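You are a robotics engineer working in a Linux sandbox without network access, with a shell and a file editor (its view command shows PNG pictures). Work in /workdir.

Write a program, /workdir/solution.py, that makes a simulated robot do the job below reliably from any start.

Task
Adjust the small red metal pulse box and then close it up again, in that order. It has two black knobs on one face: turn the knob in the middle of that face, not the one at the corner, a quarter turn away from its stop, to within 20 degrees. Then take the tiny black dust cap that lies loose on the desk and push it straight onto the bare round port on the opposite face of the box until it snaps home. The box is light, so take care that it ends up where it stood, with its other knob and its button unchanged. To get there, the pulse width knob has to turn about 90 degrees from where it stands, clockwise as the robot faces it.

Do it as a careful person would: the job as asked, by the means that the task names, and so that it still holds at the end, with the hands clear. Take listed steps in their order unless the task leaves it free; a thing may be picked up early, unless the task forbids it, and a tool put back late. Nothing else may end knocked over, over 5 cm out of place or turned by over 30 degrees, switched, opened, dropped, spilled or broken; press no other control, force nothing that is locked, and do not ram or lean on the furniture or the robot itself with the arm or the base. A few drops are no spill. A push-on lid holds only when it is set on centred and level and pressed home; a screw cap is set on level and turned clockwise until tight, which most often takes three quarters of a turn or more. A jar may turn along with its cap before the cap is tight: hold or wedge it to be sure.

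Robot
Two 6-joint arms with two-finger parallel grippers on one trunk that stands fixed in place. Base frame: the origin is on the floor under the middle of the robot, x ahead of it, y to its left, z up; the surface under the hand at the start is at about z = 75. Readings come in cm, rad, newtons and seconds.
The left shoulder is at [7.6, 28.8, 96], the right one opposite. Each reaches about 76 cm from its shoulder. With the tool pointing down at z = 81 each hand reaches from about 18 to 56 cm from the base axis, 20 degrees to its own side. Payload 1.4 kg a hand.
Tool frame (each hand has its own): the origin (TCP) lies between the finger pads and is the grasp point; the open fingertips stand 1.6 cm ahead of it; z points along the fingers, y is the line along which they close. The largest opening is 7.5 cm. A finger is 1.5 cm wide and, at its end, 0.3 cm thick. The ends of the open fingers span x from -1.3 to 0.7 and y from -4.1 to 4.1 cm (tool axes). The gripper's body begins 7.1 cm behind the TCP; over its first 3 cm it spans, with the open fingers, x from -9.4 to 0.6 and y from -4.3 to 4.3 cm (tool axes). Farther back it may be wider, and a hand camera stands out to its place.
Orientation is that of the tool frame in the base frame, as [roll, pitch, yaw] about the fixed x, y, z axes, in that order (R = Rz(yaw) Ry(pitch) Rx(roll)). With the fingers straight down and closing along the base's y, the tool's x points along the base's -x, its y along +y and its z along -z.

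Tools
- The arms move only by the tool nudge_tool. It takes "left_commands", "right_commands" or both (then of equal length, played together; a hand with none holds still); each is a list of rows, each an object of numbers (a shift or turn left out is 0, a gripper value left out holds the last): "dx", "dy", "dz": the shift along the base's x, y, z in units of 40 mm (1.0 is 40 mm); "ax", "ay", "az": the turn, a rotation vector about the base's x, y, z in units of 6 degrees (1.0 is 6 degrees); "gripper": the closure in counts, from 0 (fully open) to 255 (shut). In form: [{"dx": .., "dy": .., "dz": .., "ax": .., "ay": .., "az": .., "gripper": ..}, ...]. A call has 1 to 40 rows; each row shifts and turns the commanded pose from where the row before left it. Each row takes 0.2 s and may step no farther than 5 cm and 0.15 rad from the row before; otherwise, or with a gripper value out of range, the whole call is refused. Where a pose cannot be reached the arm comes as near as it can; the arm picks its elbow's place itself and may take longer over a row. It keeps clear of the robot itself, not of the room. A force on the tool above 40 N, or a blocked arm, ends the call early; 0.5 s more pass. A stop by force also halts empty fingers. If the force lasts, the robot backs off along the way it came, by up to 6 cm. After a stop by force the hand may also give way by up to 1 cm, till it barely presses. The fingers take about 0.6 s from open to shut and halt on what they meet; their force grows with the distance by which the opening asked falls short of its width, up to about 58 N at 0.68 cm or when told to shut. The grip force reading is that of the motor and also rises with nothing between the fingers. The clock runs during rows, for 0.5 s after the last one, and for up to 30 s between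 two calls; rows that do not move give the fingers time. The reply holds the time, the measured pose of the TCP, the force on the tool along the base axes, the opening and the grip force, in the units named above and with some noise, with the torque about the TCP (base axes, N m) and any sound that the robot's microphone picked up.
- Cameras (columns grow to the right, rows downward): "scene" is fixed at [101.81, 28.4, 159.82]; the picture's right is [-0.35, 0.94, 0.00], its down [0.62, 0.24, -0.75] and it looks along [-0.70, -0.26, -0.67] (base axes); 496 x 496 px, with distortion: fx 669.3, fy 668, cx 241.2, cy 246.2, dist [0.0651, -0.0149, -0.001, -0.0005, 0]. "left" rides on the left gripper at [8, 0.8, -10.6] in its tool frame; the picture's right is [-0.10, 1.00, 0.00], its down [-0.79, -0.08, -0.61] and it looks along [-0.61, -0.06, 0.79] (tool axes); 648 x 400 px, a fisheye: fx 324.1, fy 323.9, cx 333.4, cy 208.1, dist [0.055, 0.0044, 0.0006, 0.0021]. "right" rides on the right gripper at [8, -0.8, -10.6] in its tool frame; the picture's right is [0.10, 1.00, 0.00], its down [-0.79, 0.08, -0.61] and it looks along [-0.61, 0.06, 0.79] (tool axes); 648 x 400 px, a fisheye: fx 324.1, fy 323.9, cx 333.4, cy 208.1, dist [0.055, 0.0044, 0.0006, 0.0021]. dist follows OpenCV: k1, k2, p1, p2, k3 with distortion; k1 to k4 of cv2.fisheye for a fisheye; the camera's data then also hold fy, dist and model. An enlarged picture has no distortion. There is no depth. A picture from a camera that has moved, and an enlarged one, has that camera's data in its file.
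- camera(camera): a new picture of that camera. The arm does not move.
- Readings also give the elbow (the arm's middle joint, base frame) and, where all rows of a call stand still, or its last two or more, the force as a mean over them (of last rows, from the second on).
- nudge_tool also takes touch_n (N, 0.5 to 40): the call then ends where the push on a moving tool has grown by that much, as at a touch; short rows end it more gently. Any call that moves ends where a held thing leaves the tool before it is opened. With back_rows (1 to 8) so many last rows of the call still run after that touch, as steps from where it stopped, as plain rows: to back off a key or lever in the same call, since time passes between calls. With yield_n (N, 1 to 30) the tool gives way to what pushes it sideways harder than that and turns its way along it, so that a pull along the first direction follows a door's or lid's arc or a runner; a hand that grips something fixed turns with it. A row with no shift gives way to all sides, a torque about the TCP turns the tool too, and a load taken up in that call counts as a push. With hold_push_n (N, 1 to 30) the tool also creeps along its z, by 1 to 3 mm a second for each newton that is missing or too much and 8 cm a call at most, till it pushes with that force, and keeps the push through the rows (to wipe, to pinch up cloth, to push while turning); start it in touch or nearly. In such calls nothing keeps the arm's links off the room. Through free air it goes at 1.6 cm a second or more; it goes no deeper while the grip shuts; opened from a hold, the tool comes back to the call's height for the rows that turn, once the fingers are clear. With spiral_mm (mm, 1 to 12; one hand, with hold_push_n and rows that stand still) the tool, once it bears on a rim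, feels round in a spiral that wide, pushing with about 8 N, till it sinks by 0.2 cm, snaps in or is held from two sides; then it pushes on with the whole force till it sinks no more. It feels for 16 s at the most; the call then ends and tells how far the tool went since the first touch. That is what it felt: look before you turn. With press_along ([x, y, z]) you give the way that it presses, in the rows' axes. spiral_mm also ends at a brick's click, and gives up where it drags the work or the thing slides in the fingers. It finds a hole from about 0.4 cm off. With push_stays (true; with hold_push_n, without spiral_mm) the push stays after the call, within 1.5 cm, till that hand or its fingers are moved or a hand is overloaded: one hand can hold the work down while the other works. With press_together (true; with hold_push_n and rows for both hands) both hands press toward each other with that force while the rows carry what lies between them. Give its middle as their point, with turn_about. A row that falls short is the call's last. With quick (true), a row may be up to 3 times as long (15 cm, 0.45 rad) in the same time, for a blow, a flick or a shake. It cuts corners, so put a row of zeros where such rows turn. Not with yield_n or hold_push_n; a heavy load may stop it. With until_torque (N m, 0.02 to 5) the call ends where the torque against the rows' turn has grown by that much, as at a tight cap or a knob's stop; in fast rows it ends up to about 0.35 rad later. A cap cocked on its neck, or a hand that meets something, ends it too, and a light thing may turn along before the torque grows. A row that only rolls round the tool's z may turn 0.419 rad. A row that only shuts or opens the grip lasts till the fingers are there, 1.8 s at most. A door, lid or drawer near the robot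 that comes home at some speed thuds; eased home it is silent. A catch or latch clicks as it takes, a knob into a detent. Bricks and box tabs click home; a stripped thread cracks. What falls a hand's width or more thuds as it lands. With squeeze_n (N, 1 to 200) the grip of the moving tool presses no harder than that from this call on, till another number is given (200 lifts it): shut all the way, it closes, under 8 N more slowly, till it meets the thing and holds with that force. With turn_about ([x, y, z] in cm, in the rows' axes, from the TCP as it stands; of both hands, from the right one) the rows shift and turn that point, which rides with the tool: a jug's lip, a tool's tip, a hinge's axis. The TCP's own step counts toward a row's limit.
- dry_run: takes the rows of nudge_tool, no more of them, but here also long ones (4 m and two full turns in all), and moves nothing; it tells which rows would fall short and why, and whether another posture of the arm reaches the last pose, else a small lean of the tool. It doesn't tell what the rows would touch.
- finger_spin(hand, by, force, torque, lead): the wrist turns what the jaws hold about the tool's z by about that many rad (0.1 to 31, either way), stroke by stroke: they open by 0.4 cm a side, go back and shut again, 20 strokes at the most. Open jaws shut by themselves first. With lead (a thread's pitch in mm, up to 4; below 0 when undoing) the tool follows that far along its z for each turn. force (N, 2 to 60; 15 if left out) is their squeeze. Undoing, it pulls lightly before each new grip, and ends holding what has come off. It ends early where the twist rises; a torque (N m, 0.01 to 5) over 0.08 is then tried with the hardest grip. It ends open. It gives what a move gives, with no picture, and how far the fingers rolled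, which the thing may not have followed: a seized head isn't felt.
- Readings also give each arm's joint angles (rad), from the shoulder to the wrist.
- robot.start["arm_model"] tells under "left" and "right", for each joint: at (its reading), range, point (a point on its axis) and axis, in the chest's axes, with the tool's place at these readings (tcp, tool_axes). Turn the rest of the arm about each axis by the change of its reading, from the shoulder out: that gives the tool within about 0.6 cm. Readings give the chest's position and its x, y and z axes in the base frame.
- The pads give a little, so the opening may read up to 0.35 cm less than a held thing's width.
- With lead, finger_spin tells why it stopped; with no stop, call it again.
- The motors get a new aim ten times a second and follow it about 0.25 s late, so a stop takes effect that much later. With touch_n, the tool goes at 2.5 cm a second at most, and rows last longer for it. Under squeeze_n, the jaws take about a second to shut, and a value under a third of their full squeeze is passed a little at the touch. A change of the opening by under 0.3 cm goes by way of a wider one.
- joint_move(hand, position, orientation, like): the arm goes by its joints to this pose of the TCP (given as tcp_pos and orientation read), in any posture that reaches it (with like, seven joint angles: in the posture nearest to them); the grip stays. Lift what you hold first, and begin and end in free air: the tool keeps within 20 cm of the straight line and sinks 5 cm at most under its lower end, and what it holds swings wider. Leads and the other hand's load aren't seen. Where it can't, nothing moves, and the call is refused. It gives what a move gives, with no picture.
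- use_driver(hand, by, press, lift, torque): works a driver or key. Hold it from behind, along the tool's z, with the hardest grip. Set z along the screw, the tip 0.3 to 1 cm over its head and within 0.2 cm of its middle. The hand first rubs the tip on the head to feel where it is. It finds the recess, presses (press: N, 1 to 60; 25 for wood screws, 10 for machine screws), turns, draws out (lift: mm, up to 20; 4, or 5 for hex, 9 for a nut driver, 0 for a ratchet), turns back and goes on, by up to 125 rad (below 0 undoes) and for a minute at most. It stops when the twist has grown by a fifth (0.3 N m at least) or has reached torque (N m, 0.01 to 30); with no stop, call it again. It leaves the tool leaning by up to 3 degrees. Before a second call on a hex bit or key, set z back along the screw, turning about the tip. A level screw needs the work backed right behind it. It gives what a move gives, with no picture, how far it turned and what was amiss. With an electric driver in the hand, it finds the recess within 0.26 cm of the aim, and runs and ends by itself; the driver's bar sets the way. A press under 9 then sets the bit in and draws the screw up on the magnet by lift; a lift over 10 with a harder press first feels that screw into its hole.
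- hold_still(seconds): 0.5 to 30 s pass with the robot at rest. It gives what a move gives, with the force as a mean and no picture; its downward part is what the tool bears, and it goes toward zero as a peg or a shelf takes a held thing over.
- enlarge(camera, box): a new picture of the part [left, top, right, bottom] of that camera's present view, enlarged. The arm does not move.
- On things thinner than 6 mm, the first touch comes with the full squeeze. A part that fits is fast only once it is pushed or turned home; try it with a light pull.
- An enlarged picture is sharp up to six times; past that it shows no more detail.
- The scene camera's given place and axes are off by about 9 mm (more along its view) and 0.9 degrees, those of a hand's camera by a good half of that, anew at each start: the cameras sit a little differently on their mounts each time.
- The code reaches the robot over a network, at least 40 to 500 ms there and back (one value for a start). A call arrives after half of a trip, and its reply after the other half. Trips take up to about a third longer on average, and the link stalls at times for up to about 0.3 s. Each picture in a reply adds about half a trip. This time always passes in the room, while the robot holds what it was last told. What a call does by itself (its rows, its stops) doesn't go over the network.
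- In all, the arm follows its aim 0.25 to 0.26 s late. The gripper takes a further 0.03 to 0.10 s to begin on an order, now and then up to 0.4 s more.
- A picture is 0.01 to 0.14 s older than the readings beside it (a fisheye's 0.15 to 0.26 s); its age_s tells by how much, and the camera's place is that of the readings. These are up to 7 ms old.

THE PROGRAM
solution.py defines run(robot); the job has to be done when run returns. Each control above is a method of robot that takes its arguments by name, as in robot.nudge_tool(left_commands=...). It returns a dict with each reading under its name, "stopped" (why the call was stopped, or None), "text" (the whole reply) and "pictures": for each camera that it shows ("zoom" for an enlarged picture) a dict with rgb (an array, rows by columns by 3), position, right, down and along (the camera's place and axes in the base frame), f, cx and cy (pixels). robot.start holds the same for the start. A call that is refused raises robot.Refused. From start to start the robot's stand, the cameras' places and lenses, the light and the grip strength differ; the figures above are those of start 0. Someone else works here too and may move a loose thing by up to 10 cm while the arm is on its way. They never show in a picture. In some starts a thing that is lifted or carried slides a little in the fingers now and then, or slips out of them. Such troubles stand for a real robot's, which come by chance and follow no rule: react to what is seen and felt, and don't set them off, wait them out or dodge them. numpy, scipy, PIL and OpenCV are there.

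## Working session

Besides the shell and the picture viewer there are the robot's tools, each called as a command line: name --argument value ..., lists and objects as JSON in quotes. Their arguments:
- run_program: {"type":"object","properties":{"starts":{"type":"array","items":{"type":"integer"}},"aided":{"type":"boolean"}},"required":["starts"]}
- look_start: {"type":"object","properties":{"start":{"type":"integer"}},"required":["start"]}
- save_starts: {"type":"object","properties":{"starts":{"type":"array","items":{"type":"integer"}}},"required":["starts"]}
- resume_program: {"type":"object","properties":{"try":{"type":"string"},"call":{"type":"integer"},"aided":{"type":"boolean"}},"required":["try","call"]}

Start 0 reads:
time: 0.0
left_tcp_pos: [32.53, 8.11, 91.91]
left_orientation: [-3.142, 0.007, 3.141]
left_ft_force: [-0.8, 0.3, 0.4]
left_moment: [0.01, -0.04, -0.01]
left_width: 7.5
left_grip_force: 0.1
left_joint angles: [0.618, 0.424, 0.0, 1.55, 1.162, 1.576, 0.618]
left_elbow: [16.51, 22.51, 120.1]
right_tcp_pos: [30.76, -13.03, 97.1]
right_orientation: [3.133, 0.003, 3.14]
right_ft_force: [0.0, 0.1, 0.5]
right_moment: [0.01, 0.02, -0.03]
right_width: 7.5
right_grip_force: 0.1
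right_joint angles: [0.524, 0.243, 0.0, 1.587, 1.304, 1.566, 0.525]
right_elbow: [13.19, -25.8, 121.6]
chest position: [0.01, 0.0, 95.99]
chest axes: [[1.0, -0.0004, 0.0], [0.0004, 1.0, 0.0], [0.0, 0.0, 1.0]]
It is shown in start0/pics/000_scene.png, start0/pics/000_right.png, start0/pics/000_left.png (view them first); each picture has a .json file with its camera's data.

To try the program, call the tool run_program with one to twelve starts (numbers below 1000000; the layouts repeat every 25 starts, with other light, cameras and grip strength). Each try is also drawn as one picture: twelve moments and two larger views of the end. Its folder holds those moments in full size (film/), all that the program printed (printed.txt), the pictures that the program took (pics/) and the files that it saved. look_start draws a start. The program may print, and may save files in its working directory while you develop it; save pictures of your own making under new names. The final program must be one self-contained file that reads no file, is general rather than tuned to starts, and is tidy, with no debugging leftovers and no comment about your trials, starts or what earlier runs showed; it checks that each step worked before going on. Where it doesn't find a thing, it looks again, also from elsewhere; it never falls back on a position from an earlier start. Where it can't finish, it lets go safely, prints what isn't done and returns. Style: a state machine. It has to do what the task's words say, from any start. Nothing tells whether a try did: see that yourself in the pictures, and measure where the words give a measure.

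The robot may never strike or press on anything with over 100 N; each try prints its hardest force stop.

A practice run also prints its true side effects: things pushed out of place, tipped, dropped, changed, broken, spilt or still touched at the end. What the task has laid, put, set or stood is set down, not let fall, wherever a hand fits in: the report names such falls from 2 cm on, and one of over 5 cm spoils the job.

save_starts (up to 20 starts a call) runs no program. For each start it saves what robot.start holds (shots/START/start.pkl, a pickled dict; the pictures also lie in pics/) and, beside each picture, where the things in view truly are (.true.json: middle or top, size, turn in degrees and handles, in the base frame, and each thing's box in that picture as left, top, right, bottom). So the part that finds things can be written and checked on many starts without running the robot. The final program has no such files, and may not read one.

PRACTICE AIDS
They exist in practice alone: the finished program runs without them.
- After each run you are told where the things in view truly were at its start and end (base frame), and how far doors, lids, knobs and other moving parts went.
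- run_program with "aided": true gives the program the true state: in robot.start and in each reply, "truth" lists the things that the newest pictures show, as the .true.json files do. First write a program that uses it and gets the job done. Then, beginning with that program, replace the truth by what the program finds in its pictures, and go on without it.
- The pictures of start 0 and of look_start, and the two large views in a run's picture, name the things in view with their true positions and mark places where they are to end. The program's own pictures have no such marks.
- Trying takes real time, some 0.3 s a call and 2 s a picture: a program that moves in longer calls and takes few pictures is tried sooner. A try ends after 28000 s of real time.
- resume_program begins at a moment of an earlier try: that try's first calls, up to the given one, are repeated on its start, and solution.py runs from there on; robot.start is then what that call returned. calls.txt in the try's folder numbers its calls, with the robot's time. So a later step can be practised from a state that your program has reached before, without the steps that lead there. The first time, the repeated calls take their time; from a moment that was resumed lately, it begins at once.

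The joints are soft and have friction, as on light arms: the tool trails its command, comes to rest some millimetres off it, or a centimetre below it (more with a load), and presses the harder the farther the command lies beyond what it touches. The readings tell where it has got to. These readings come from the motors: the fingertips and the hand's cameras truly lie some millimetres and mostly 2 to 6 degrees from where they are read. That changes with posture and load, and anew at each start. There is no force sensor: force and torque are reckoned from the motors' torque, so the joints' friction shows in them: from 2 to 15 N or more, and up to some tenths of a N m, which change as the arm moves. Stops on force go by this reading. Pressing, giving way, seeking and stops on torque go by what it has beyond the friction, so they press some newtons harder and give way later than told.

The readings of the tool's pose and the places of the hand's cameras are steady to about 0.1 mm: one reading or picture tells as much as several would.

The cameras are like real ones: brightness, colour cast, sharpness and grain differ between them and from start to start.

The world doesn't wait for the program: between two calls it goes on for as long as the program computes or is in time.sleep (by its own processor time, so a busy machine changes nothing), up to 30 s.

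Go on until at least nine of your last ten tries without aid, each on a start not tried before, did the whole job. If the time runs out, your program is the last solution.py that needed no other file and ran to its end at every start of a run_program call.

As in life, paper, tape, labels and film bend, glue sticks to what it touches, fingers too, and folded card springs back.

```bash
cd /workdir; ls -laR . | head -50; cat start0/pics/*.json; nproc; free -g; python3 -V
```

```text
.:
total 16
drwxr-xr-x  4 agent agent 4096 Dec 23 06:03 .
drwxr-xr-x 22 root  root  4096 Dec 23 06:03 ..
drwxr-xr-x  2 agent agent 4096 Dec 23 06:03 pics
drwxr-xr-x  3 agent agent 4096 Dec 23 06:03 start0

./pics:
total 8
drwxr-xr-x 2 agent agent 4096 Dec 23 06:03 .
drwxr-xr-x 4 agent agent 4096 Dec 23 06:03 ..

./start0:
total 12
drwxr-xr-x 3 agent agent 4096 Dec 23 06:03 .
drwxr-xr-x 4 agent agent 4096 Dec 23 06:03 ..
drwxr-xr-x 2 agent agent 4096 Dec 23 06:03 pics

./start0/pics:
total 1160
drwxr-xr-x 2 agent agent   4096 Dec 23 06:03 .
drwxr-xr-x 3 agent agent   4096 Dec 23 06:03 ..
-rw-r--r-- 1 agent agent    265 Jan  1  1970 000_left.json
-rw-r--r-- 1 agent agent 393117 Jan  1  1970 000_left.png
-rw-r--r-- 1 agent agent    269 Jan  1  1970 000_right.json
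-rw-r--r-- 1 agent agent 373161 Jan  1  1970 000_right.png
-rw-r--r-- 1 agent agent    275 Jan  1  1970 000_scene.json
-rw-r--r-- 1 agent agent 397004 Jan  1  1970 000_scene.png
{"position": [24.44, 8.95, 102.5], "right": [0.0979, 0.9952, 0.0], "down": [0.7829, -0.077, 0.6174], "along": [0.6144, -0.0604, -0.7866], "f": 324.1, "cx": 333.4, "cy": 208.1, "fy": 323.9, "dist": [0.055, 0.0044, 0.0006, 0.0021], "model": "fisheye", "age_s": 0.239}{"position": [22.72, -13.91, 107.67], "right": [-0.0952, 0.9954, 0.007], "down": [0.7854, 0.0708, 0.6148], "along": [0.6116, 0.064, -0.7886], "f": 324.1, "cx": 333.4, "cy": 208.1, "fy": 323.9, "dist": [0.055, 0.0044, 0.0006, 0.0021], "model": "fisheye", "age_s": 0.194}{"position": [101.81, 28.4, 159.82], "right": [-0.3536, 0.9354, 0.0], "down": [0.6237, 0.2358, -0.7452], "along": [-0.6971, -0.2635, -0.6668], "f": 669.3, "cx": 241.2, "cy": 246.2, "fy": 668.0, "dist": [0.0651, -0.0149, -0.001, -0.0005, 0], "model": "radial", "age_s": 0.091}2
               total        used        free      shared  buff/cache   available
Mem:               3           0           3           0           0           3
Swap:              0           0           0
Python 3.13.15
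```

View /workdir/start0/pics/000_scene.png

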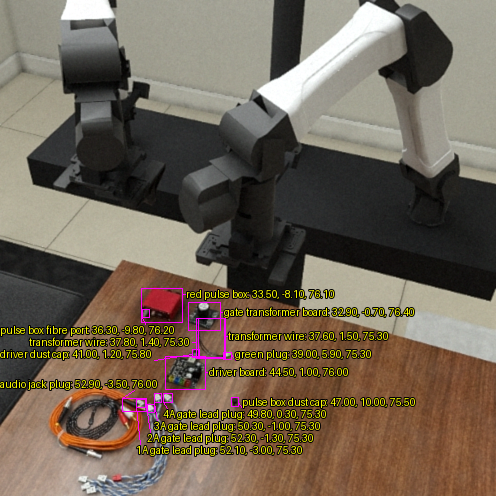

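View /workdir/start0/pics/000_right.png

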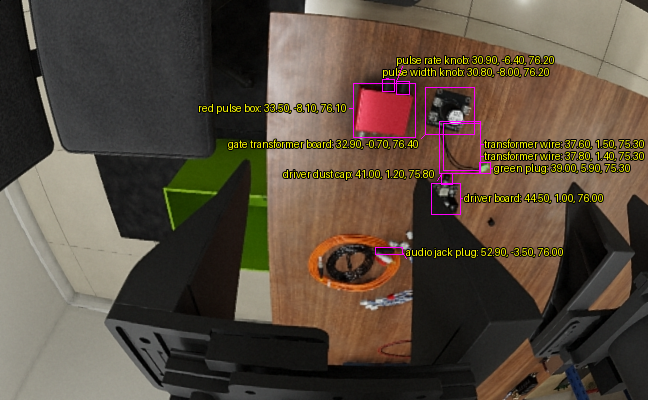

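View /workdir/start0/pics/000_left.png

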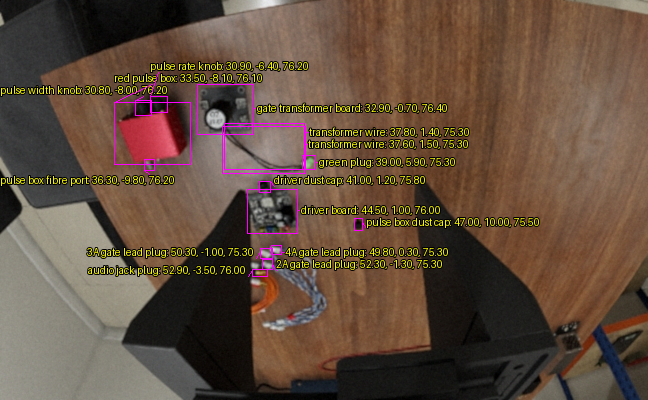

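save_starts --starts '[0,1,2,3,4,5,6,7,8,9,10,11,12,13,14,15,16,17,18,19]'

```text
shots/0: start.pkl, pics/000_scene.true.json, pics/000_right.true.json, pics/000_left.true.json
shots/1: start.pkl, pics/000_scene.true.json, pics/000_right.true.json, pics/000_left.true.json
shots/2: start.pkl, pics/000_scene.true.json, pics/000_right.true.json, pics/000_left.true.json
shots/3: start.pkl, pics/000_scene.true.json, pics/000_right.true.json, pics/000_left.true.json
shots/4: start.pkl, pics/000_scene.true.json, pics/000_right.true.json, pics/000_left.true.json
shots/5: start.pkl, pics/000_scene.true.json, pics/000_right.true.json, pics/000_left.true.json
shots/6: start.pkl, pics/000_scene.true.json, pics/000_right.true.json, pics/000_left.true.json
shots/7: start.pkl, pics/000_scene.true.json, pics/000_right.true.json, pics/000_left.true.json
shots/8: start.pkl, pics/000_scene.true.json, pics/000_right.true.json, pics/000_left.true.json
shots/9: start.pkl, pics/000_scene.true.json, pics/000_right.true.json, pics/000_left.true.json
shots/10: start.pkl, pics/000_scene.true.json, pics/000_right.true.json, pics/000_left.true.json
shots/11: start.pkl, pics/000_scene.true.json, pics/000_right.true.json, pics/000_left.true.json
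shots/12: start.pkl, pics/000_scene.true.json, pics/000_right.true.json, pics/000_left.true.json
shots/13: start.pkl, pics/000_scene.true.json, pics/000_right.true.json, pics/000_left.true.json
shots/14: start.pkl, pics/000_scene.true.json, pics/000_right.true.json, pics/000_left.true.json
shots/15: start.pkl, pics/000_scene.true.json, pics/000_right.true.json, pics/000_left.true.json
shots/16: start.pkl, pics/000_scene.true.json, pics/000_right.true.json, pics/000_left.true.json
shots/17: start.pkl, pics/000_scene.true.json, pics/000_right.true.json, pics/000_left.true.json
shots/18: start.pkl, pics/000_scene.true.json, pics/000_right.true.json, pics/000_left.true.json
shots/19: start.pkl, pics/000_scene.true.json, pics/000_right.true.json, pics/000_left.true.json
```

```bash
cd /workdir; ls -R shots/0; python3 -c "
import pickle, json, numpy as np
s=pickle.load(open('shots/0/start.pkl','rb'))
def show(d,ind=0):
    for k,v in d.items():
        if isinstance(v,dict): print(' '*ind,k); show(v,ind+2)
        elif isinstance(v,np.ndarray): print(' '*ind,k,v.shape, v if v.size<20 else '')
        else: print(' '*ind,k,repr(v))
show(s)
"; cat shots/0/pics/000_scene.true.json; echo; cat shots/0/pics/000_right.true.json; pip list 2>/dev/null
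```

```text
shots/0:
pics
start.pkl

shots/0/pics:
000_left.json
000_left.png
000_left.true.json
000_right.json
000_right.png
000_right.true.json
000_scene.json
000_scene.png
000_scene.true.json
 stopped None
 text 'time: 0.0\nleft_tcp_pos: [32.53, 8.11, 91.91]\nleft_orientation: [-3.142, 0.007, 3.141]\nleft_ft_force: [-0.8, 0.3, 0.4]\nleft_moment: [0.01, -0.04, -0.01]\nleft_width: 7.5\nleft_grip_force: 0.1\nleft_joint angles: [0.618, 0.424, 0.0, 1.55, 1.162, 1.576, 0.618]\nleft_elbow: [16.51, 22.51, 120.1]\nright_tcp_pos: [30.76, -13.03, 97.1]\nright_orientation: [3.133, 0.003, 3.14]\nright_ft_force: [0.0, 0.1, 0.5]\nright_moment: [0.01, 0.02, -0.03]\nright_width: 7.5\nright_grip_force: 0.1\nright_joint angles: [0.524, 0.243, 0.0, 1.587, 1.304, 1.566, 0.525]\nright_elbow: [13.19, -25.8, 121.6]\nchest position: [0.01, 0.0, 95.99]\nchest axes: [[1.0, -0.0004, 0.0], [0.0004, 1.0, 0.0], [0.0, 0.0, 1.0]]'
 time 0.0
 left_tcp_pos [32.53, 8.11, 91.91]
 left_orientation [-3.142, 0.007, 3.141]
 left_ft_force [-0.8, 0.3, 0.4]
 left_moment [0.01, -0.04, -0.01]
 left_width 7.5
 left_grip_force 0.1
 left_joint angles [0.618, 0.424, 0.0, 1.55, 1.162, 1.576, 0.618]
 left_elbow [16.51, 22.51, 120.1]
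 right_tcp_pos [30.76, -13.03, 97.1]
 right_orientation [3.133, 0.003, 3.14]
 right_ft_force [0.0, 0.1, 0.5]
 right_moment [0.01, 0.02, -0.03]
 right_width 7.5
 right_grip_force 0.1
 right_joint angles [0.524, 0.243, 0.0, 1.587, 1.304, 1.566, 0.525]
 right_elbow [13.19, -25.8, 121.6]
 chest position [0.01, 0.0, 95.99]
 chest axes [[1.0, -0.0004, 0.0], [0.0004, 1.0, 0.0], [0.0, 0.0, 1.0]]
 pictures
   scene
     position (3,) [101.81  28.4  159.82]
     right (3,) [-0.3536  0.9354  0.    ]
     down (3,) [ 0.6237  0.2358 -0.7452]
     along (3,) [-0.6971 -0.2635 -0.6668]
     f 669.3
     cx 241.2
     cy 246.2
     fy 668.0
     dist (5,) [ 0.0651 -0.0149 -0.001  -0.0005  0.    ]
     model 'radial'
     age_s 0.091
     rgb (496, 496, 3) 
   right
     position (3,) [ 22.72 -13.91 107.67]
     right (3,) [-0.0952  0.9954  0.007 ]
     down (3,) [0.7854 0.0708 0.6148]
     along (3,) [ 0.6116  0.064  -0.7886]
     f 324.1
     cx 333.4
     cy 208.1
     fy 323.9
     dist (4,) [0.055  0.0044 0.0006 0.0021]
     model 'fisheye'
     age_s 0.194
     rgb (400, 648, 3) 
   left
     position (3,) [ 24.44   8.95 102.5 ]
     right (3,) [0.0979 0.9952 0.    ]
     down (3,) [ 0.7829 -0.077   0.6174]
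     along (3,) [ 0.6144 -0.0604 -0.7866]
     f 324.1
     cx 333.4
     cy 208.1
     fy 323.9
     dist (4,) [0.055  0.0044 0.0006 0.0021]
     model 'fisheye'
     age_s 0.239
     rgb (400, 648, 3) 
 arm_model
   left
     at [0.6175, 0.42412, 0.0, 1.5495, 1.16256, 1.57568, 0.61854]
     range [[-2.58309, 3.01942], [-1.53589, 2.05949], [0.0, 0.0], [0.03491, 3.05433], [-1.53589, 1.53589], [0.03491, 3.10669], [-2.05949, 2.05949]]
     point [[6.0, 30.0, -4.09], [7.63, 28.84, 0.0], [7.63, 28.84, 0.0], [16.49, 22.55, 24.06], [36.78, 8.13, 19.98], [40.04, 5.83, 12.6], [36.84, 8.12, 9.05]]
     axis [[0.0, 0.0, -1.0], [0.5791, 0.8153, 0.0], [0.0, 0.0, 0.0], [0.5791, 0.8153, 0.0], [0.5791, 0.8153, 0.0], [0.8153, -0.579, 0.0054], [-0.0073, -0.0009, 1.0]]
     slides [False, False, False, False, False, False, False]
     tcp [32.54, 8.12, -4.09]
     tool_axes [[-1.0, -0.001, -0.0073], [-0.001, 1.0, 0.0009], [0.0073, 0.0009, -1.0]]
   right
     at [0.52395, 0.24278, 0.0, 1.58738, 1.30428, 1.56486, 0.525]
     range [[-2.58309, 3.01942], [-1.53589, 2.05949], [0.0, 0.0], [0.03491, 3.05433], [-1.53589, 1.53589], [0.03491, 3.10669], [-2.05949, 2.05949]]
     point [[6.0, -30.0, -4.09], [7.73, -29.0, 0.0], [7.73, -29.0, 0.0], [13.23, -25.82, 25.63], [35.06, -13.2, 25.14], [38.53, -11.2, 17.77], [35.12, -13.15, 14.21]]
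     axis [[0.0, 0.0, 1.0], [-0.5003, 0.8658, 0.0], [0.0, 0.0, 0.0], [-0.5003, 0.8658, 0.0], [-0.5003, 0.8658, 0.0], [-0.8658, -0.5003, -0.0072], [0.0033, 0.0087, -1.0]]
     slides [False, False, False, False, False, False, False]
     tcp [30.76, -13.03, 1.1]
     tool_axes [[-1.0, 0.001, -0.0033], [0.001, 1.0, 0.0087], [0.0033, 0.0087, -1.0]]
{"time_s": 0.0, "things": [{"name": "pulse width knob", "centre": [30.8, -8.0, 76.2], "handles": [[30.8, -8.0, 76.2]], "moves": "turns", "axis": [1.0, -0.01, 0.0], "pivot": [31.4, -8.0, 76.2], "now": 0.0, "shut_open": [0.0, 270.0]}, {"name": "pulse box fibre port", "centre": [36.3, -9.8, 76.2], "size": [0.8, 0.8, 1.3], "yaw": 90.0, "tilt": 90, "foot_top_z": [75.8, 76.6], "box": [142, 309, 149, 317]}, {"name": "green plug", "centre": [39.0, 5.9, 75.3], "size": [0.8, 0.6, 1.1], "yaw": -143.0, "tilt": 90, "foot_top_z": [75.0, 75.6], "box": [223, 352, 231, 359]}, {"name": "gate transformer board", "centre": [32.9, -0.7, 76.4], "size": [4.2, 4.1, 2.8], "yaw": -5.0, "tilt": 0, "foot_top_z": [75.0, 77.8], "box": [188, 302, 220, 330]}, {"name": "transformer wire", "centre": [37.6, 1.5, 75.3], "corners": [[34.4, -0.8, 75.9], [39.5, 4.6, 75.2], [39.2, 5.4, 75.3], [33.8, -0.9, 75.9]], "top_z": 75.9, "box": [198, 318, 224, 357]}, {"name": "transformer wire", "centre": [37.8, 1.4, 75.3], "corners": [[34.9, -1.2, 75.8], [39.9, 4.2, 75.1], [39.4, 5.6, 75.3], [33.7, -1.1, 75.9]], "top_z": 75.9, "box": [196, 318, 225, 358]}, {"name": "driver dust cap", "centre": [41.0, 1.2, 75.8], "size": [0.9, 0.9, 1.1], "yaw": -89.0, "tilt": 90, "foot_top_z": [75.4, 76.3], "box": [192, 349, 199, 357]}, {"name": "driver board", "centre": [44.5, 1.0, 76.0], "size": [4.9, 4.8, 2.1], "yaw": 1.0, "tilt": 0, "foot_top_z": [75.0, 77.1], "box": [165, 356, 205, 389]}, {"name":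 "pulse box dust cap", "centre": [47.0, 10.0, 75.5], "size": [0.9, 0.9, 1.1], "yaw": 180.0, "tilt": 0, "foot_top_z": [75.0, 76.1], "box": [231, 397, 238, 406]}, {"name": "red pulse box", "centre": [33.5, -8.1, 76.1], "size": [4.3, 5.3, 2.3], "yaw": 0.0, "tilt": 0, "foot_top_z": [75.0, 77.3], "box": [141, 288, 182, 322]}, {"name": "pulse rate knob", "centre": [30.9, -6.4, 76.2], "handles": [[30.8, -6.4, 76.2]], "moves": "turns", "axis": [1.0, -0.01, 0.0], "pivot": [31.4, -6.4, 76.2], "now": 0.0, "shut_open": [0.0, 270.0]}, {"name": "4A gate lead plug", "centre": [49.8, 0.3, 75.3], "size": [0.8, 0.6, 1.1], "yaw": 160.0, "tilt": 90, "foot_top_z": [75.0, 75.7], "box": [163, 393, 172, 402]}, {"name": "3A gate lead plug", "centre": [50.3, -1.0, 75.3], "size": [0.8, 0.6, 1.1], "yaw": 137.0, "tilt": 90, "foot_top_z": [75.0, 75.7], "box": [154, 393, 161, 402]}, {"name": "2A gate lead plug", "centre": [52.3, -1.3, 75.3], "size": [0.8, 0.6, 1.1], "yaw": -38.0, "tilt": 90, "foot_top_z": [75.0, 75.7], "box": [147, 404, 154, 412]}, {"name": "1A gate lead plug", "centre": [52.1, -3.0, 75.3], "size": [0.8, 0.6, 1.1], "yaw": 155.0, "tilt": 90, "foot_top_z": [75.0, 75.7], "box": [136, 399, 145, 407]}, {"name": "audio jack plug", "centre": [52.9, -3.5, 76.0], "size": [0.9, 0.9, 3.8], "yaw": -5.0, "tilt": 89, "foot_top_z": [75.5, 76.4], "box": [122, 398, 146, 411]}]}
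{"time_s": 0.0, "things": [{"name": "pulse width knob", "centre": [30.8, -8.0, 76.2], "handles": [[30.8, -8.0, 76.2]], "moves": "turns", "axis": [1.0, -0.01, 0.0], "pivot": [31.4, -8.0, 76.2], "now": 0.0, "shut_open": [0.0, 270.0], "box": [382, 79, 394, 91]}, {"name": "pulse box fibre port", "centre": [36.3, -9.8, 76.2], "size": [0.8, 0.8, 1.3], "yaw": 90.0, "tilt": 90, "foot_top_z": [75.8, 76.6]}, {"name": "green plug", "centre": [39.0, 5.9, 75.3], "size": [0.8, 0.6, 1.1], "yaw": -143.0, "tilt": 90, "foot_top_z": [75.0, 75.6], "box": [479, 162, 490, 173]}, {"name": "gate transformer board", "centre": [32.9, -0.7, 76.4], "size": [4.2, 4.1, 2.8], "yaw": -5.0, "tilt": 0, "foot_top_z": [75.0, 77.8], "box": [425, 87, 474, 134]}, {"name": "transformer wire", "centre": [37.6, 1.5, 75.3], "corners": [[34.4, -0.8, 75.9], [39.5, 4.6, 75.2], [39.2, 5.4, 75.3], [33.8, -0.9, 75.9]], "top_z": 75.9, "box": [443, 123, 480, 170]}, {"name": "transformer wire", "centre": [37.8, 1.4, 75.3], "corners": [[34.9, -1.2, 75.8], [39.9, 4.2, 75.1], [39.4, 5.6, 75.3], [33.7, -1.1, 75.9]], "top_z": 75.9, "box": [439, 121, 480, 173]}, {"name": "driver dust cap", "centre": [41.0, 1.2, 75.8], "size": [0.9, 0.9, 1.1], "yaw": -89.0, "tilt": 90, "foot_top_z": [75.4, 76.3], "box": [441, 173, 452, 184]}, {"name": "driver board", "centre": [44.5, 1.0, 76.0], "size": [4.9, 4.8, 2.1], "yaw": 1.0, "tilt": 0, "foot_top_z": [75.0, 77.1], "box": [431, 183, 460, 214]}, {"name": "pulse box dust cap", "centre": [47.0, 10.0, 75.5], "size": [0.9, 0.9, 1.1], "yaw": 180.0, "tilt": 0, "foot_top_z": [75.0, 76.1]}, {"name": "red pulse box", "centre": [33.5, -8.1, 76.1], "size": [4.3, 5.3, 2.3], "yaw": 0.0, "tilt": 0, "foot_top_z": [75.0, 77.3], "box": [353, 83, 415, 137]}, {"name": "pulse rate knob", "centre": [30.9, -6.4,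 76.2], "handles": [[30.8, -6.4, 76.2]], "moves": "turns", "axis": [1.0, -0.01, 0.0], "pivot": [31.4, -6.4, 76.2], "now": 0.0, "shut_open": [0.0, 270.0], "box": [396, 81, 409, 94]}, {"name": "4A gate lead plug", "centre": [49.8, 0.3, 75.3], "size": [0.8, 0.6, 1.1], "yaw": 160.0, "tilt": 90, "foot_top_z": [75.0, 75.7]}, {"name": "3A gate lead plug", "centre": [50.3, -1.0, 75.3], "size": [0.8, 0.6, 1.1], "yaw": 137.0, "tilt": 90, "foot_top_z": [75.0, 75.7]}, {"name": "2A gate lead plug", "centre": [52.3, -1.3, 75.3], "size": [0.8, 0.6, 1.1], "yaw": -38.0, "tilt": 90, "foot_top_z": [75.0, 75.7]}, {"name": "1A gate lead plug", "centre": [52.1, -3.0, 75.3], "size": [0.8, 0.6, 1.1], "yaw": 155.0, "tilt": 90, "foot_top_z": [75.0, 75.7]}, {"name": "audio jack plug", "centre": [52.9, -3.5, 76.0], "size": [0.9, 0.9, 3.8], "yaw": -5.0, "tilt": 89, "foot_top_z": [75.5, 76.4], "box": [375, 247, 402, 254]}]}
```

save_starts --starts '[20,21,22,23,24,25,26,27,28,29]'

```text
shots/20: start.pkl, pics/000_scene.true.json, pics/000_right.true.json, pics/000_left.true.json
shots/21: start.pkl, pics/000_scene.true.json, pics/000_right.true.json, pics/000_left.true.json
shots/22: start.pkl, pics/000_scene.true.json, pics/000_right.true.json, pics/000_left.true.json
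shots/23: start.pkl, pics/000_scene.true.json, pics/000_right.true.json, pics/000_left.true.json
shots/24: start.pkl, pics/000_scene.true.json, pics/000_right.true.json, pics/000_left.true.json
shots/25: start.pkl, pics/000_scene.true.json, pics/000_right.true.json, pics/000_left.true.json
shots/26: start.pkl, pics/000_scene.true.json, pics/000_right.true.json, pics/000_left.true.json
shots/27: start.pkl, pics/000_scene.true.json, pics/000_right.true.json, pics/000_left.true.json
shots/28: start.pkl, pics/000_scene.true.json, pics/000_right.true.json, pics/000_left.true.json
shots/29: start.pkl, pics/000_scene.true.json, pics/000_right.true.json, pics/000_left.true.json
```

```bash
cd /workdir; mkdir -p v; cat > mont.py <<'E'
import sys, cv2, numpy as np
def mont(files, out, cols=3, scale=1.0):
    ims=[cv2.imread(f) if isinstance(f,str) else f for f in files]
    ims=[cv2.resize(i,None,fx=scale,fy=scale,interpolation=cv2.INTER_CUBIC if scale>1 else cv2.INTER_AREA) for i in ims]
    h=max(i.shape[0] for i in ims); w=max(i.shape[1] for i in ims)
    rows=(len(ims)+cols-1)//cols
    M=np.zeros((rows*h,cols*w,3),np.uint8)
    for k,i in enumerate(ims): M[k//cols*h:k//cols*h+i.shape[0],k%cols*w:k%cols*w+i.shape[1]]=i
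    cv2.imwrite(out,M)
if __name__=='__main__':
    mont(sys.argv[4:],sys.argv[1],int(sys.argv[2]),float(sys.argv[3]))
E
python3 mont.py v/a.png 4 0.8 shots/{1,2,4,6,8,10,12,15,22,25,27,29}/pics/000_scene.png
python3 mont.py v/b.png 2 1.2 shots/{1,2,4}/pics/000_{left,right}.png
```

```text
(no output)
```

View /workdir/v/a.png

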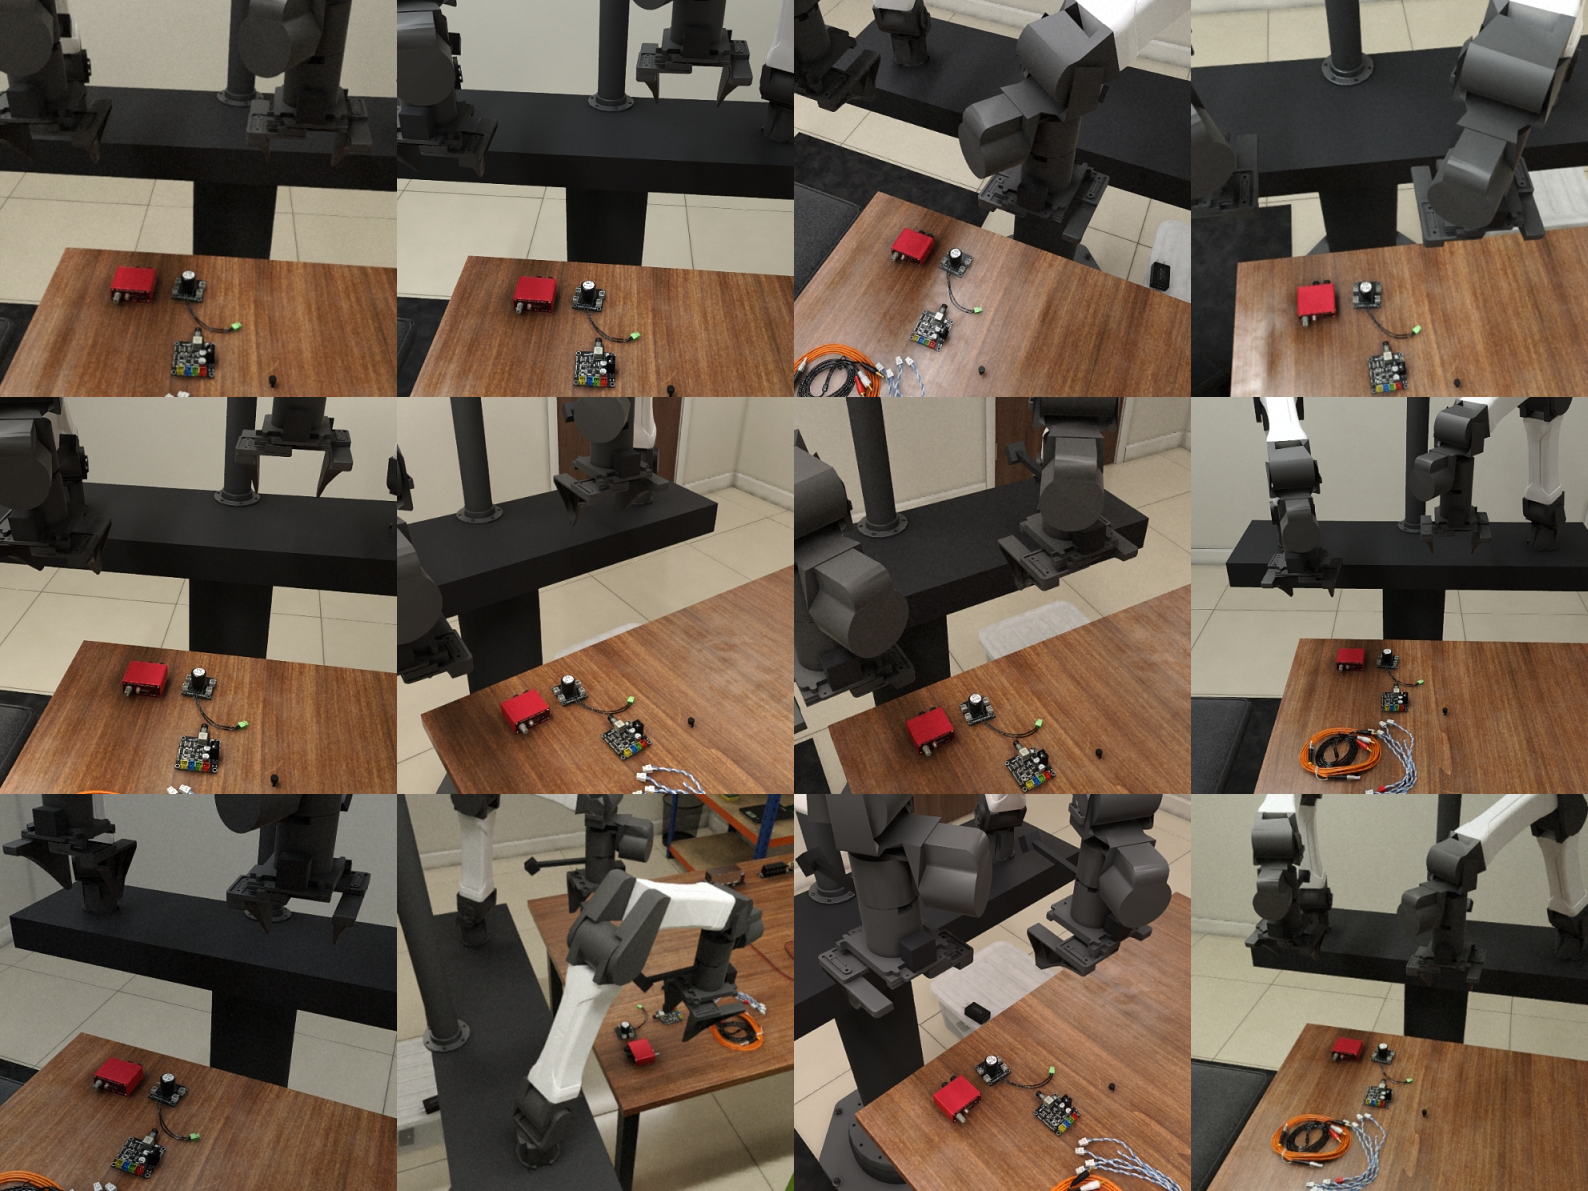

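View /workdir/v/b.png

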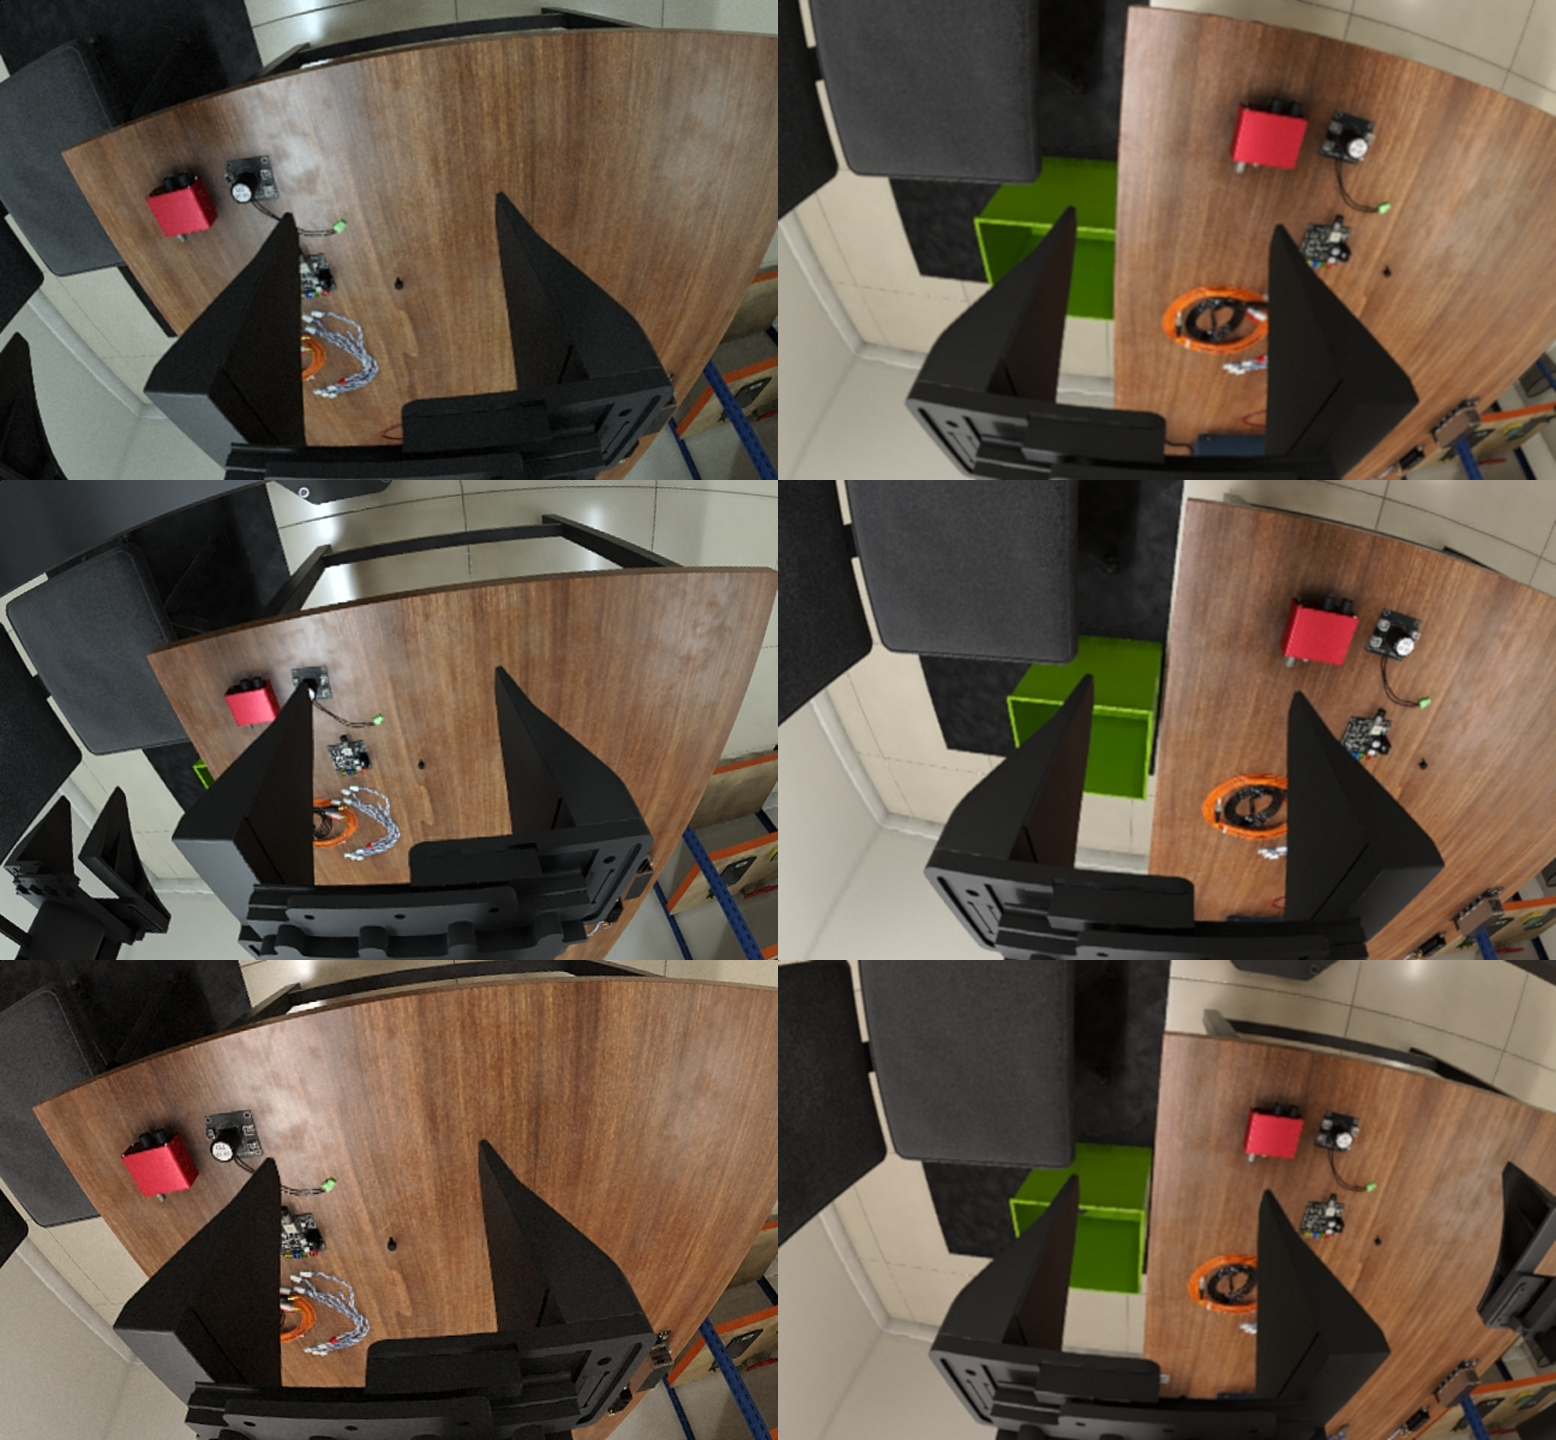

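```bash
cd /workdir; mkdir -p dev; cat > dev/base.py <<'E'
import numpy as np, cv2, pickle, time
from scipy.spatial.transform import Rotation as Rot
np.set_printoptions(precision=3, suppress=True, linewidth=200)
DOWN=np.diag([-1.,1,-1])
def rv(v): return Rot.from_rotvec(np.asarray(v,float)).as_matrix()
def rvd(*v): return rv(np.radians(v))
def logr(R): return Rot.from_matrix(R).as_rotvec()
class Bot:
    def __init__(s,robot):
        s.r=robot; s.last=robot.start; s.cmd={h:s.pose(h) for h in('left','right')}; s.n=0; s.log=[]
    def pose(s,h):
        return np.array(s.last[h+'_tcp_pos'],float), Rot.from_euler('xyz',s.last[h+'_orientation']).as_matrix()
    def rows(s,h,p,R,n=None,grip=None,step=2.5,ang=0.12):
        p0,R0=s.cmd[h]; d=np.asarray(p,float)-p0; w=logr(R@R0.T)
        if n is None: n=int(max(1,np.ceil(np.linalg.norm(d)/step),np.ceil(np.linalg.norm(w)/ang)))
        row=dict(zip(('dx','dy','dz','ax','ay','az'),map(float,np.r_[d/4/n,np.degrees(w)/6/n])))
        if grip is not None: row['gripper']=grip
        s.cmd[h]=(np.array(p,float),R)
        return [dict(row) for _ in range(n)]
    def go(s,h,p,R,n=None,grip=None,pr=True,**k):
        rows=s.rows(h,p,R,n,grip)
        for i in range(0,len(rows),40):
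            s.last=s.r.nudge_tool(**{h+'_commands':rows[i:i+40]},**k)
        if pr: s.rep(h)
        return s.last
    def rep(s,h):
        p,R=s.pose(h); c,C=s.cmd[h]
        print(h,'t',s.last['time'],'p',p,'err',p-c,'rot',np.degrees(logr(R@C.T)),'F',s.last[h+'_ft_force'],'w',s.last[h+'_width'],s.last[h+'_grip_force'],'q',s.last[h+'_joint angles'],s.last['stopped'],list(s.last.get('pictures',{})))
    def save(s,name,rep):
        pickle.dump(dict(rep=rep,last={k:v for k,v in s.last.items() if k!='pictures'}),open(name+'.pkl','wb'))
def project(pic,P):
    d=np.atleast_2d(P)-pic['position']; c=np.c_[d@pic['right'],d@pic['down'],d@pic['along']]
    if pic.get('model')=='fisheye':
        r=np.hypot(c[:,0],c[:,1]); t=np.arctan2(r,c[:,2]); k=pic['dist']
        td=t*(1+k[0]*t**2+k[1]*t**4+k[2]*t**6+k[3]*t**8); xy=c[:,:2]*(td/np.maximum(r,1e-9))[:,None]
    else:
        xy=c[:,:2]/c[:,2:]
        if pic.get('model')=='radial':
            k=pic['dist']; r2=(xy**2).sum(1); xy=xy*(1+k[0]*r2+k[1]*r2**2)[:,None]
    return xy*[pic['f'],pic.get('fy',pic['f'])]+[pic['cx'],pic['cy']]
E
cat > dev/e1.py <<'E'
def run(robot):
    b=Bot(robot)
    T={t['name']:t for t in robot.start['truth']}
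    box=np.array(T['red pulse box']['centre']); cap=np.array(T['pulse box dust cap']['centre'])
    def zoom(cam,P,half,name):
        r=robot.camera(camera=cam); pic=r['pictures'][cam]
        u,v=project(pic,P)[0]
        z=robot.enlarge(camera=cam,box=[int(u-half),int(v-half),int(u+half),int(v+half)])
        print(name,{k:(v.shape if k=='rgb' else v) for k,v in z['pictures']['zoom'].items()}, list(z.keys()))
        b.save(name,z); b.save(name+'_full',r)
    t=time.time()
    b.go('left',cap+[0,0,5],DOWN)
    print(b.last['text'])
    b.go('right',box+[0,0,6],DOWN)
    zoom('right',box,90,'box_top')
    zoom('left',cap,30,'cap_top')
    zoom('scene',box,40,'box_scene')
    zoom('scene',cap,20,'cap_scene')
    b.go('left',cap+[0,5,15],DOWN)
    b.go('right',box+[-3,0,4],rvd(0,-35,0)@DOWN)
    zoom('right',box,90,'box_front')
    b.go('right',box+[-4,0,2.5],rvd(0,-60,0)@DOWN)
    zoom('right',box,90,'box_front2')
    b.go('right',box+[0,0,8],DOWN)
    b.go('right',box+[4,0,6],rvd(0,35,0)@DOWN)
    zoom('right',box,90,'box_back')
    b.go('right',box+[0,0,10],DOWN)
    print(time.time()-t)
E
cat dev/base.py dev/e1.py > solution.py
```

```text
(no output)
```

run_program --starts '[0]' --aided true

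```text
start 0: the program ran to its end; ended at 15 s after 22 calls; force stops 0; side effects: none; picture: runs/003_start0/film.png
truly, at the start (base frame, cm): pulse width knob middle [30.8, -8.0, 76.2], turned to 0.0 degrees (shut 0.0, open 270.0); pulse box fibre port middle [36.3, -9.8, 76.2], turned 90.0 degrees; green plug middle [39.0, 5.9, 75.3], turned -143.0 degrees; gate transformer board middle [32.9, -0.7, 76.4], turned -5.0 degrees; transformer wire middle [37.6, 1.5, 75.3]; transformer wire middle [37.8, 1.4, 75.3]; driver dust cap middle [41.0, 1.2, 75.8], turned -89.0 degrees; driver board middle [44.5, 1.0, 76.0], turned 1.0 degrees; pulse box dust cap middle [47.0, 10.0, 75.5], turned 180.0 degrees; red pulse box middle [33.5, -8.1, 76.1], turned 0.0 degrees; pulse rate knob middle [30.9, -6.4, 76.2], turned to 0.0 degrees (shut 0.0, open 270.0); 4A gate lead plug middle [49.8, 0.3, 75.3], turned 160.0 degrees; 3A gate lead plug middle [50.3, -1.0, 75.3], turned 137.0 degrees; 2A gate lead plug middle [52.3, -1.3, 75.3], turned -38.0 degrees; 1A gate lead plug middle [52.1, -3.0, 75.3], turned 155.0 degrees; audio jack plug middle [52.9, -3.5, 76.0], turned -5.0 degrees
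truly, at the end (base frame, cm): pulse width knob middle [30.8, -8.0, 76.2], turned to 0.0 degrees (shut 0.0, open 270.0); pulse box fibre port middle [36.3, -9.8, 76.2], turned 90.0 degrees; pulse rate knob middle [30.9, -6.4, 76.2], turned to 0.0 degrees (shut 0.0, open 270.0); red pulse box middle [33.5, -8.1, 76.1], turned 0.0 degrees; pulse box power button middle [36.0, -8.5, 76.2], slid to -0.0 (shut 0.0, open 0.2); pulse box dust cap middle [47.0, 10.0, 75.5], turned 180.0 degrees; gate transformer board middle [32.9, -0.7, 76.4], turned -5.0 degrees; transformer wire middle [37.6, 1.5, 75.3]; transformer wire middle [37.8, 1.4, 75.3]; green plug middle [39.0, 5.9, 75.3], turned -143.0 degrees; driver dust cap middle [41.0, 1.2, 75.8], turned -89.0 degrees; driver board middle [44.5, 1.0, 76.0], turned 1.0 degrees; 4A gate lead plug middle [49.8, 0.3, 75.3], turned 160.0 degrees; 3A gate lead plug middle [50.3, -1.0, 75.3], turned 137.0 degrees; 2A gate lead plug middle [52.3, -1.3, 75.3], turned -38.0 degrees; number 4 gate lead middle [59.0, 2.7, 75.2]
truly, parts that move: pulse width knob turns from 0 (shut) to 270 (open) degrees: 0 at the start, 0 to 0 on the way, 0 at the end; pulse rate knob turns from 0 (shut) to 270 (open) degrees: 0 at the start, 0 to 0 on the way, 0 at the end; pulse box power button slides from 0 (shut) to 2 (open) mm: -0 at the start, -0 to -0 on the way, -0 at the end
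'text', '6.19 times; it has an f, cx and cy of its own', 'truth', 'pictures']
cap_scene {'position': array([101.81,  28.4 , 159.82]), 'right': array([-0.354,  0.935,  0.   ]), 'down': array([ 0.624,  0.236, -0.745]), 'along': array([-0.697, -0.264, -0.667]), 'f': 8326.4, 'cx': 76.7, 'cy': -1787.1, 'age_s': 0.089, 'rgb': (496, 496, 3)} ['stopped', 'text', '12.44 times; it has an f, cx and cy of its own', 'truth', 'pictures']
left t 6.8 p [46.83 15.08 89.54] err [-0.17  0.08 -0.96] rot [0.606 0.917 0.086] F [-2.7, 0.4, -2.8] w 7.5 0.2 q [0.321, 0.915, 0.0, 0.843, 1.405, 1.576, 0.321] None []
right t 8.5 p [30.89 -8.21 80.16] err [ 0.39 -0.11  0.06] rot [-0.45   6.063  0.346] F [2.4, 1.5, -1.5] w 7.5 0.0 q [0.813, 0.284, 0.0, 2.295, 0.202, 1.934, 0.738] None []
box_front {'position': array([18.75, -9.03, 85.62]), 'right': array([-0.09 ,  0.994, -0.057]), 'down': array([0.393, 0.088, 0.915]), 'along': array([ 0.915,  0.06 , -0.398]), 'f': 1078.4, 'cx': 314.0, 'cy': 519.0, 'age_s': 0.186, 'rgb': (648, 648, 3)} ['stopped', 'text', '3.33 times; it has an f, cx and cy of its own', 'truth', 'pictures']
right t 9.6 p [30.89 -8.21 80.16] err [ 1.39 -0.11  1.56] rot [-0.603 31.063  0.162] F [3.2, 1.7, -0.4] w 7.5 0.1 q [0.813, 0.284, 0.0, 2.295, 0.202, 1.934, 0.738] None []
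box_front2 {'position': array([18.75, -9.03, 85.62]), 'right': array([-0.09 ,  0.994, -0.057]), 'down': array([0.393, 0.088, 0.915]), 'along': array([ 0.915,  0.06 , -0.398]), 'f': 1078.4, 'cx': 317.8, 'cy': 518.7, 'age_s': 0.172, 'rgb': (648, 648, 3)} ['stopped', 'text', '3.33 times; it has an f, cx and cy of its own', 'truth', 'pictures']
right t 12.2 p [34.9  -7.98 85.61] err [1.4  0.12 1.51] rot [ 0.689 25.611 -0.072] F [-7.0, -2.9, -0.3] w 7.5 0.0 q [0.499, 0.972, 0.0, 1.052, 1.51, 1.353, 0.457] None []
right t 13.0 p [34.9  -7.97 85.61] err [-2.6   0.13  3.51] rot [ 0.631 -9.388 -0.273] F [-5.3, -1.6, 0.1] w 7.5 0.1 q [0.501, 0.972, 0.0, 1.052, 1.51, 1.353, 0.457] None []
box_back {'position': array([32.27, -8.87, 98.58]), 'right': array([-0.085,  0.995,  0.051]), 'down': array([0.975, 0.072, 0.213]), 'along': array([ 0.208,  0.068, -0.976]), 'f': 1079.2, 'cx': 351.8, 'cy': 512.1, 'age_s': 0.186, 'rgb': (648, 648, 3)} ['stopped', 'text', '3.33 times; it has an f, cx and cy of its own', 'truth', 'pictures']
right t 15.1 p [30.65 -8.31 89.38] err [-2.85 -0.21  3.28] rot [ 0.2   -7.277 -0.078] F [4.9, 3.2, 0.6] w 7.5 0.0 q [0.677, 0.295, 0.0, 1.817, 0.93, 1.648, 0.675] None []
44.37629008293152
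```

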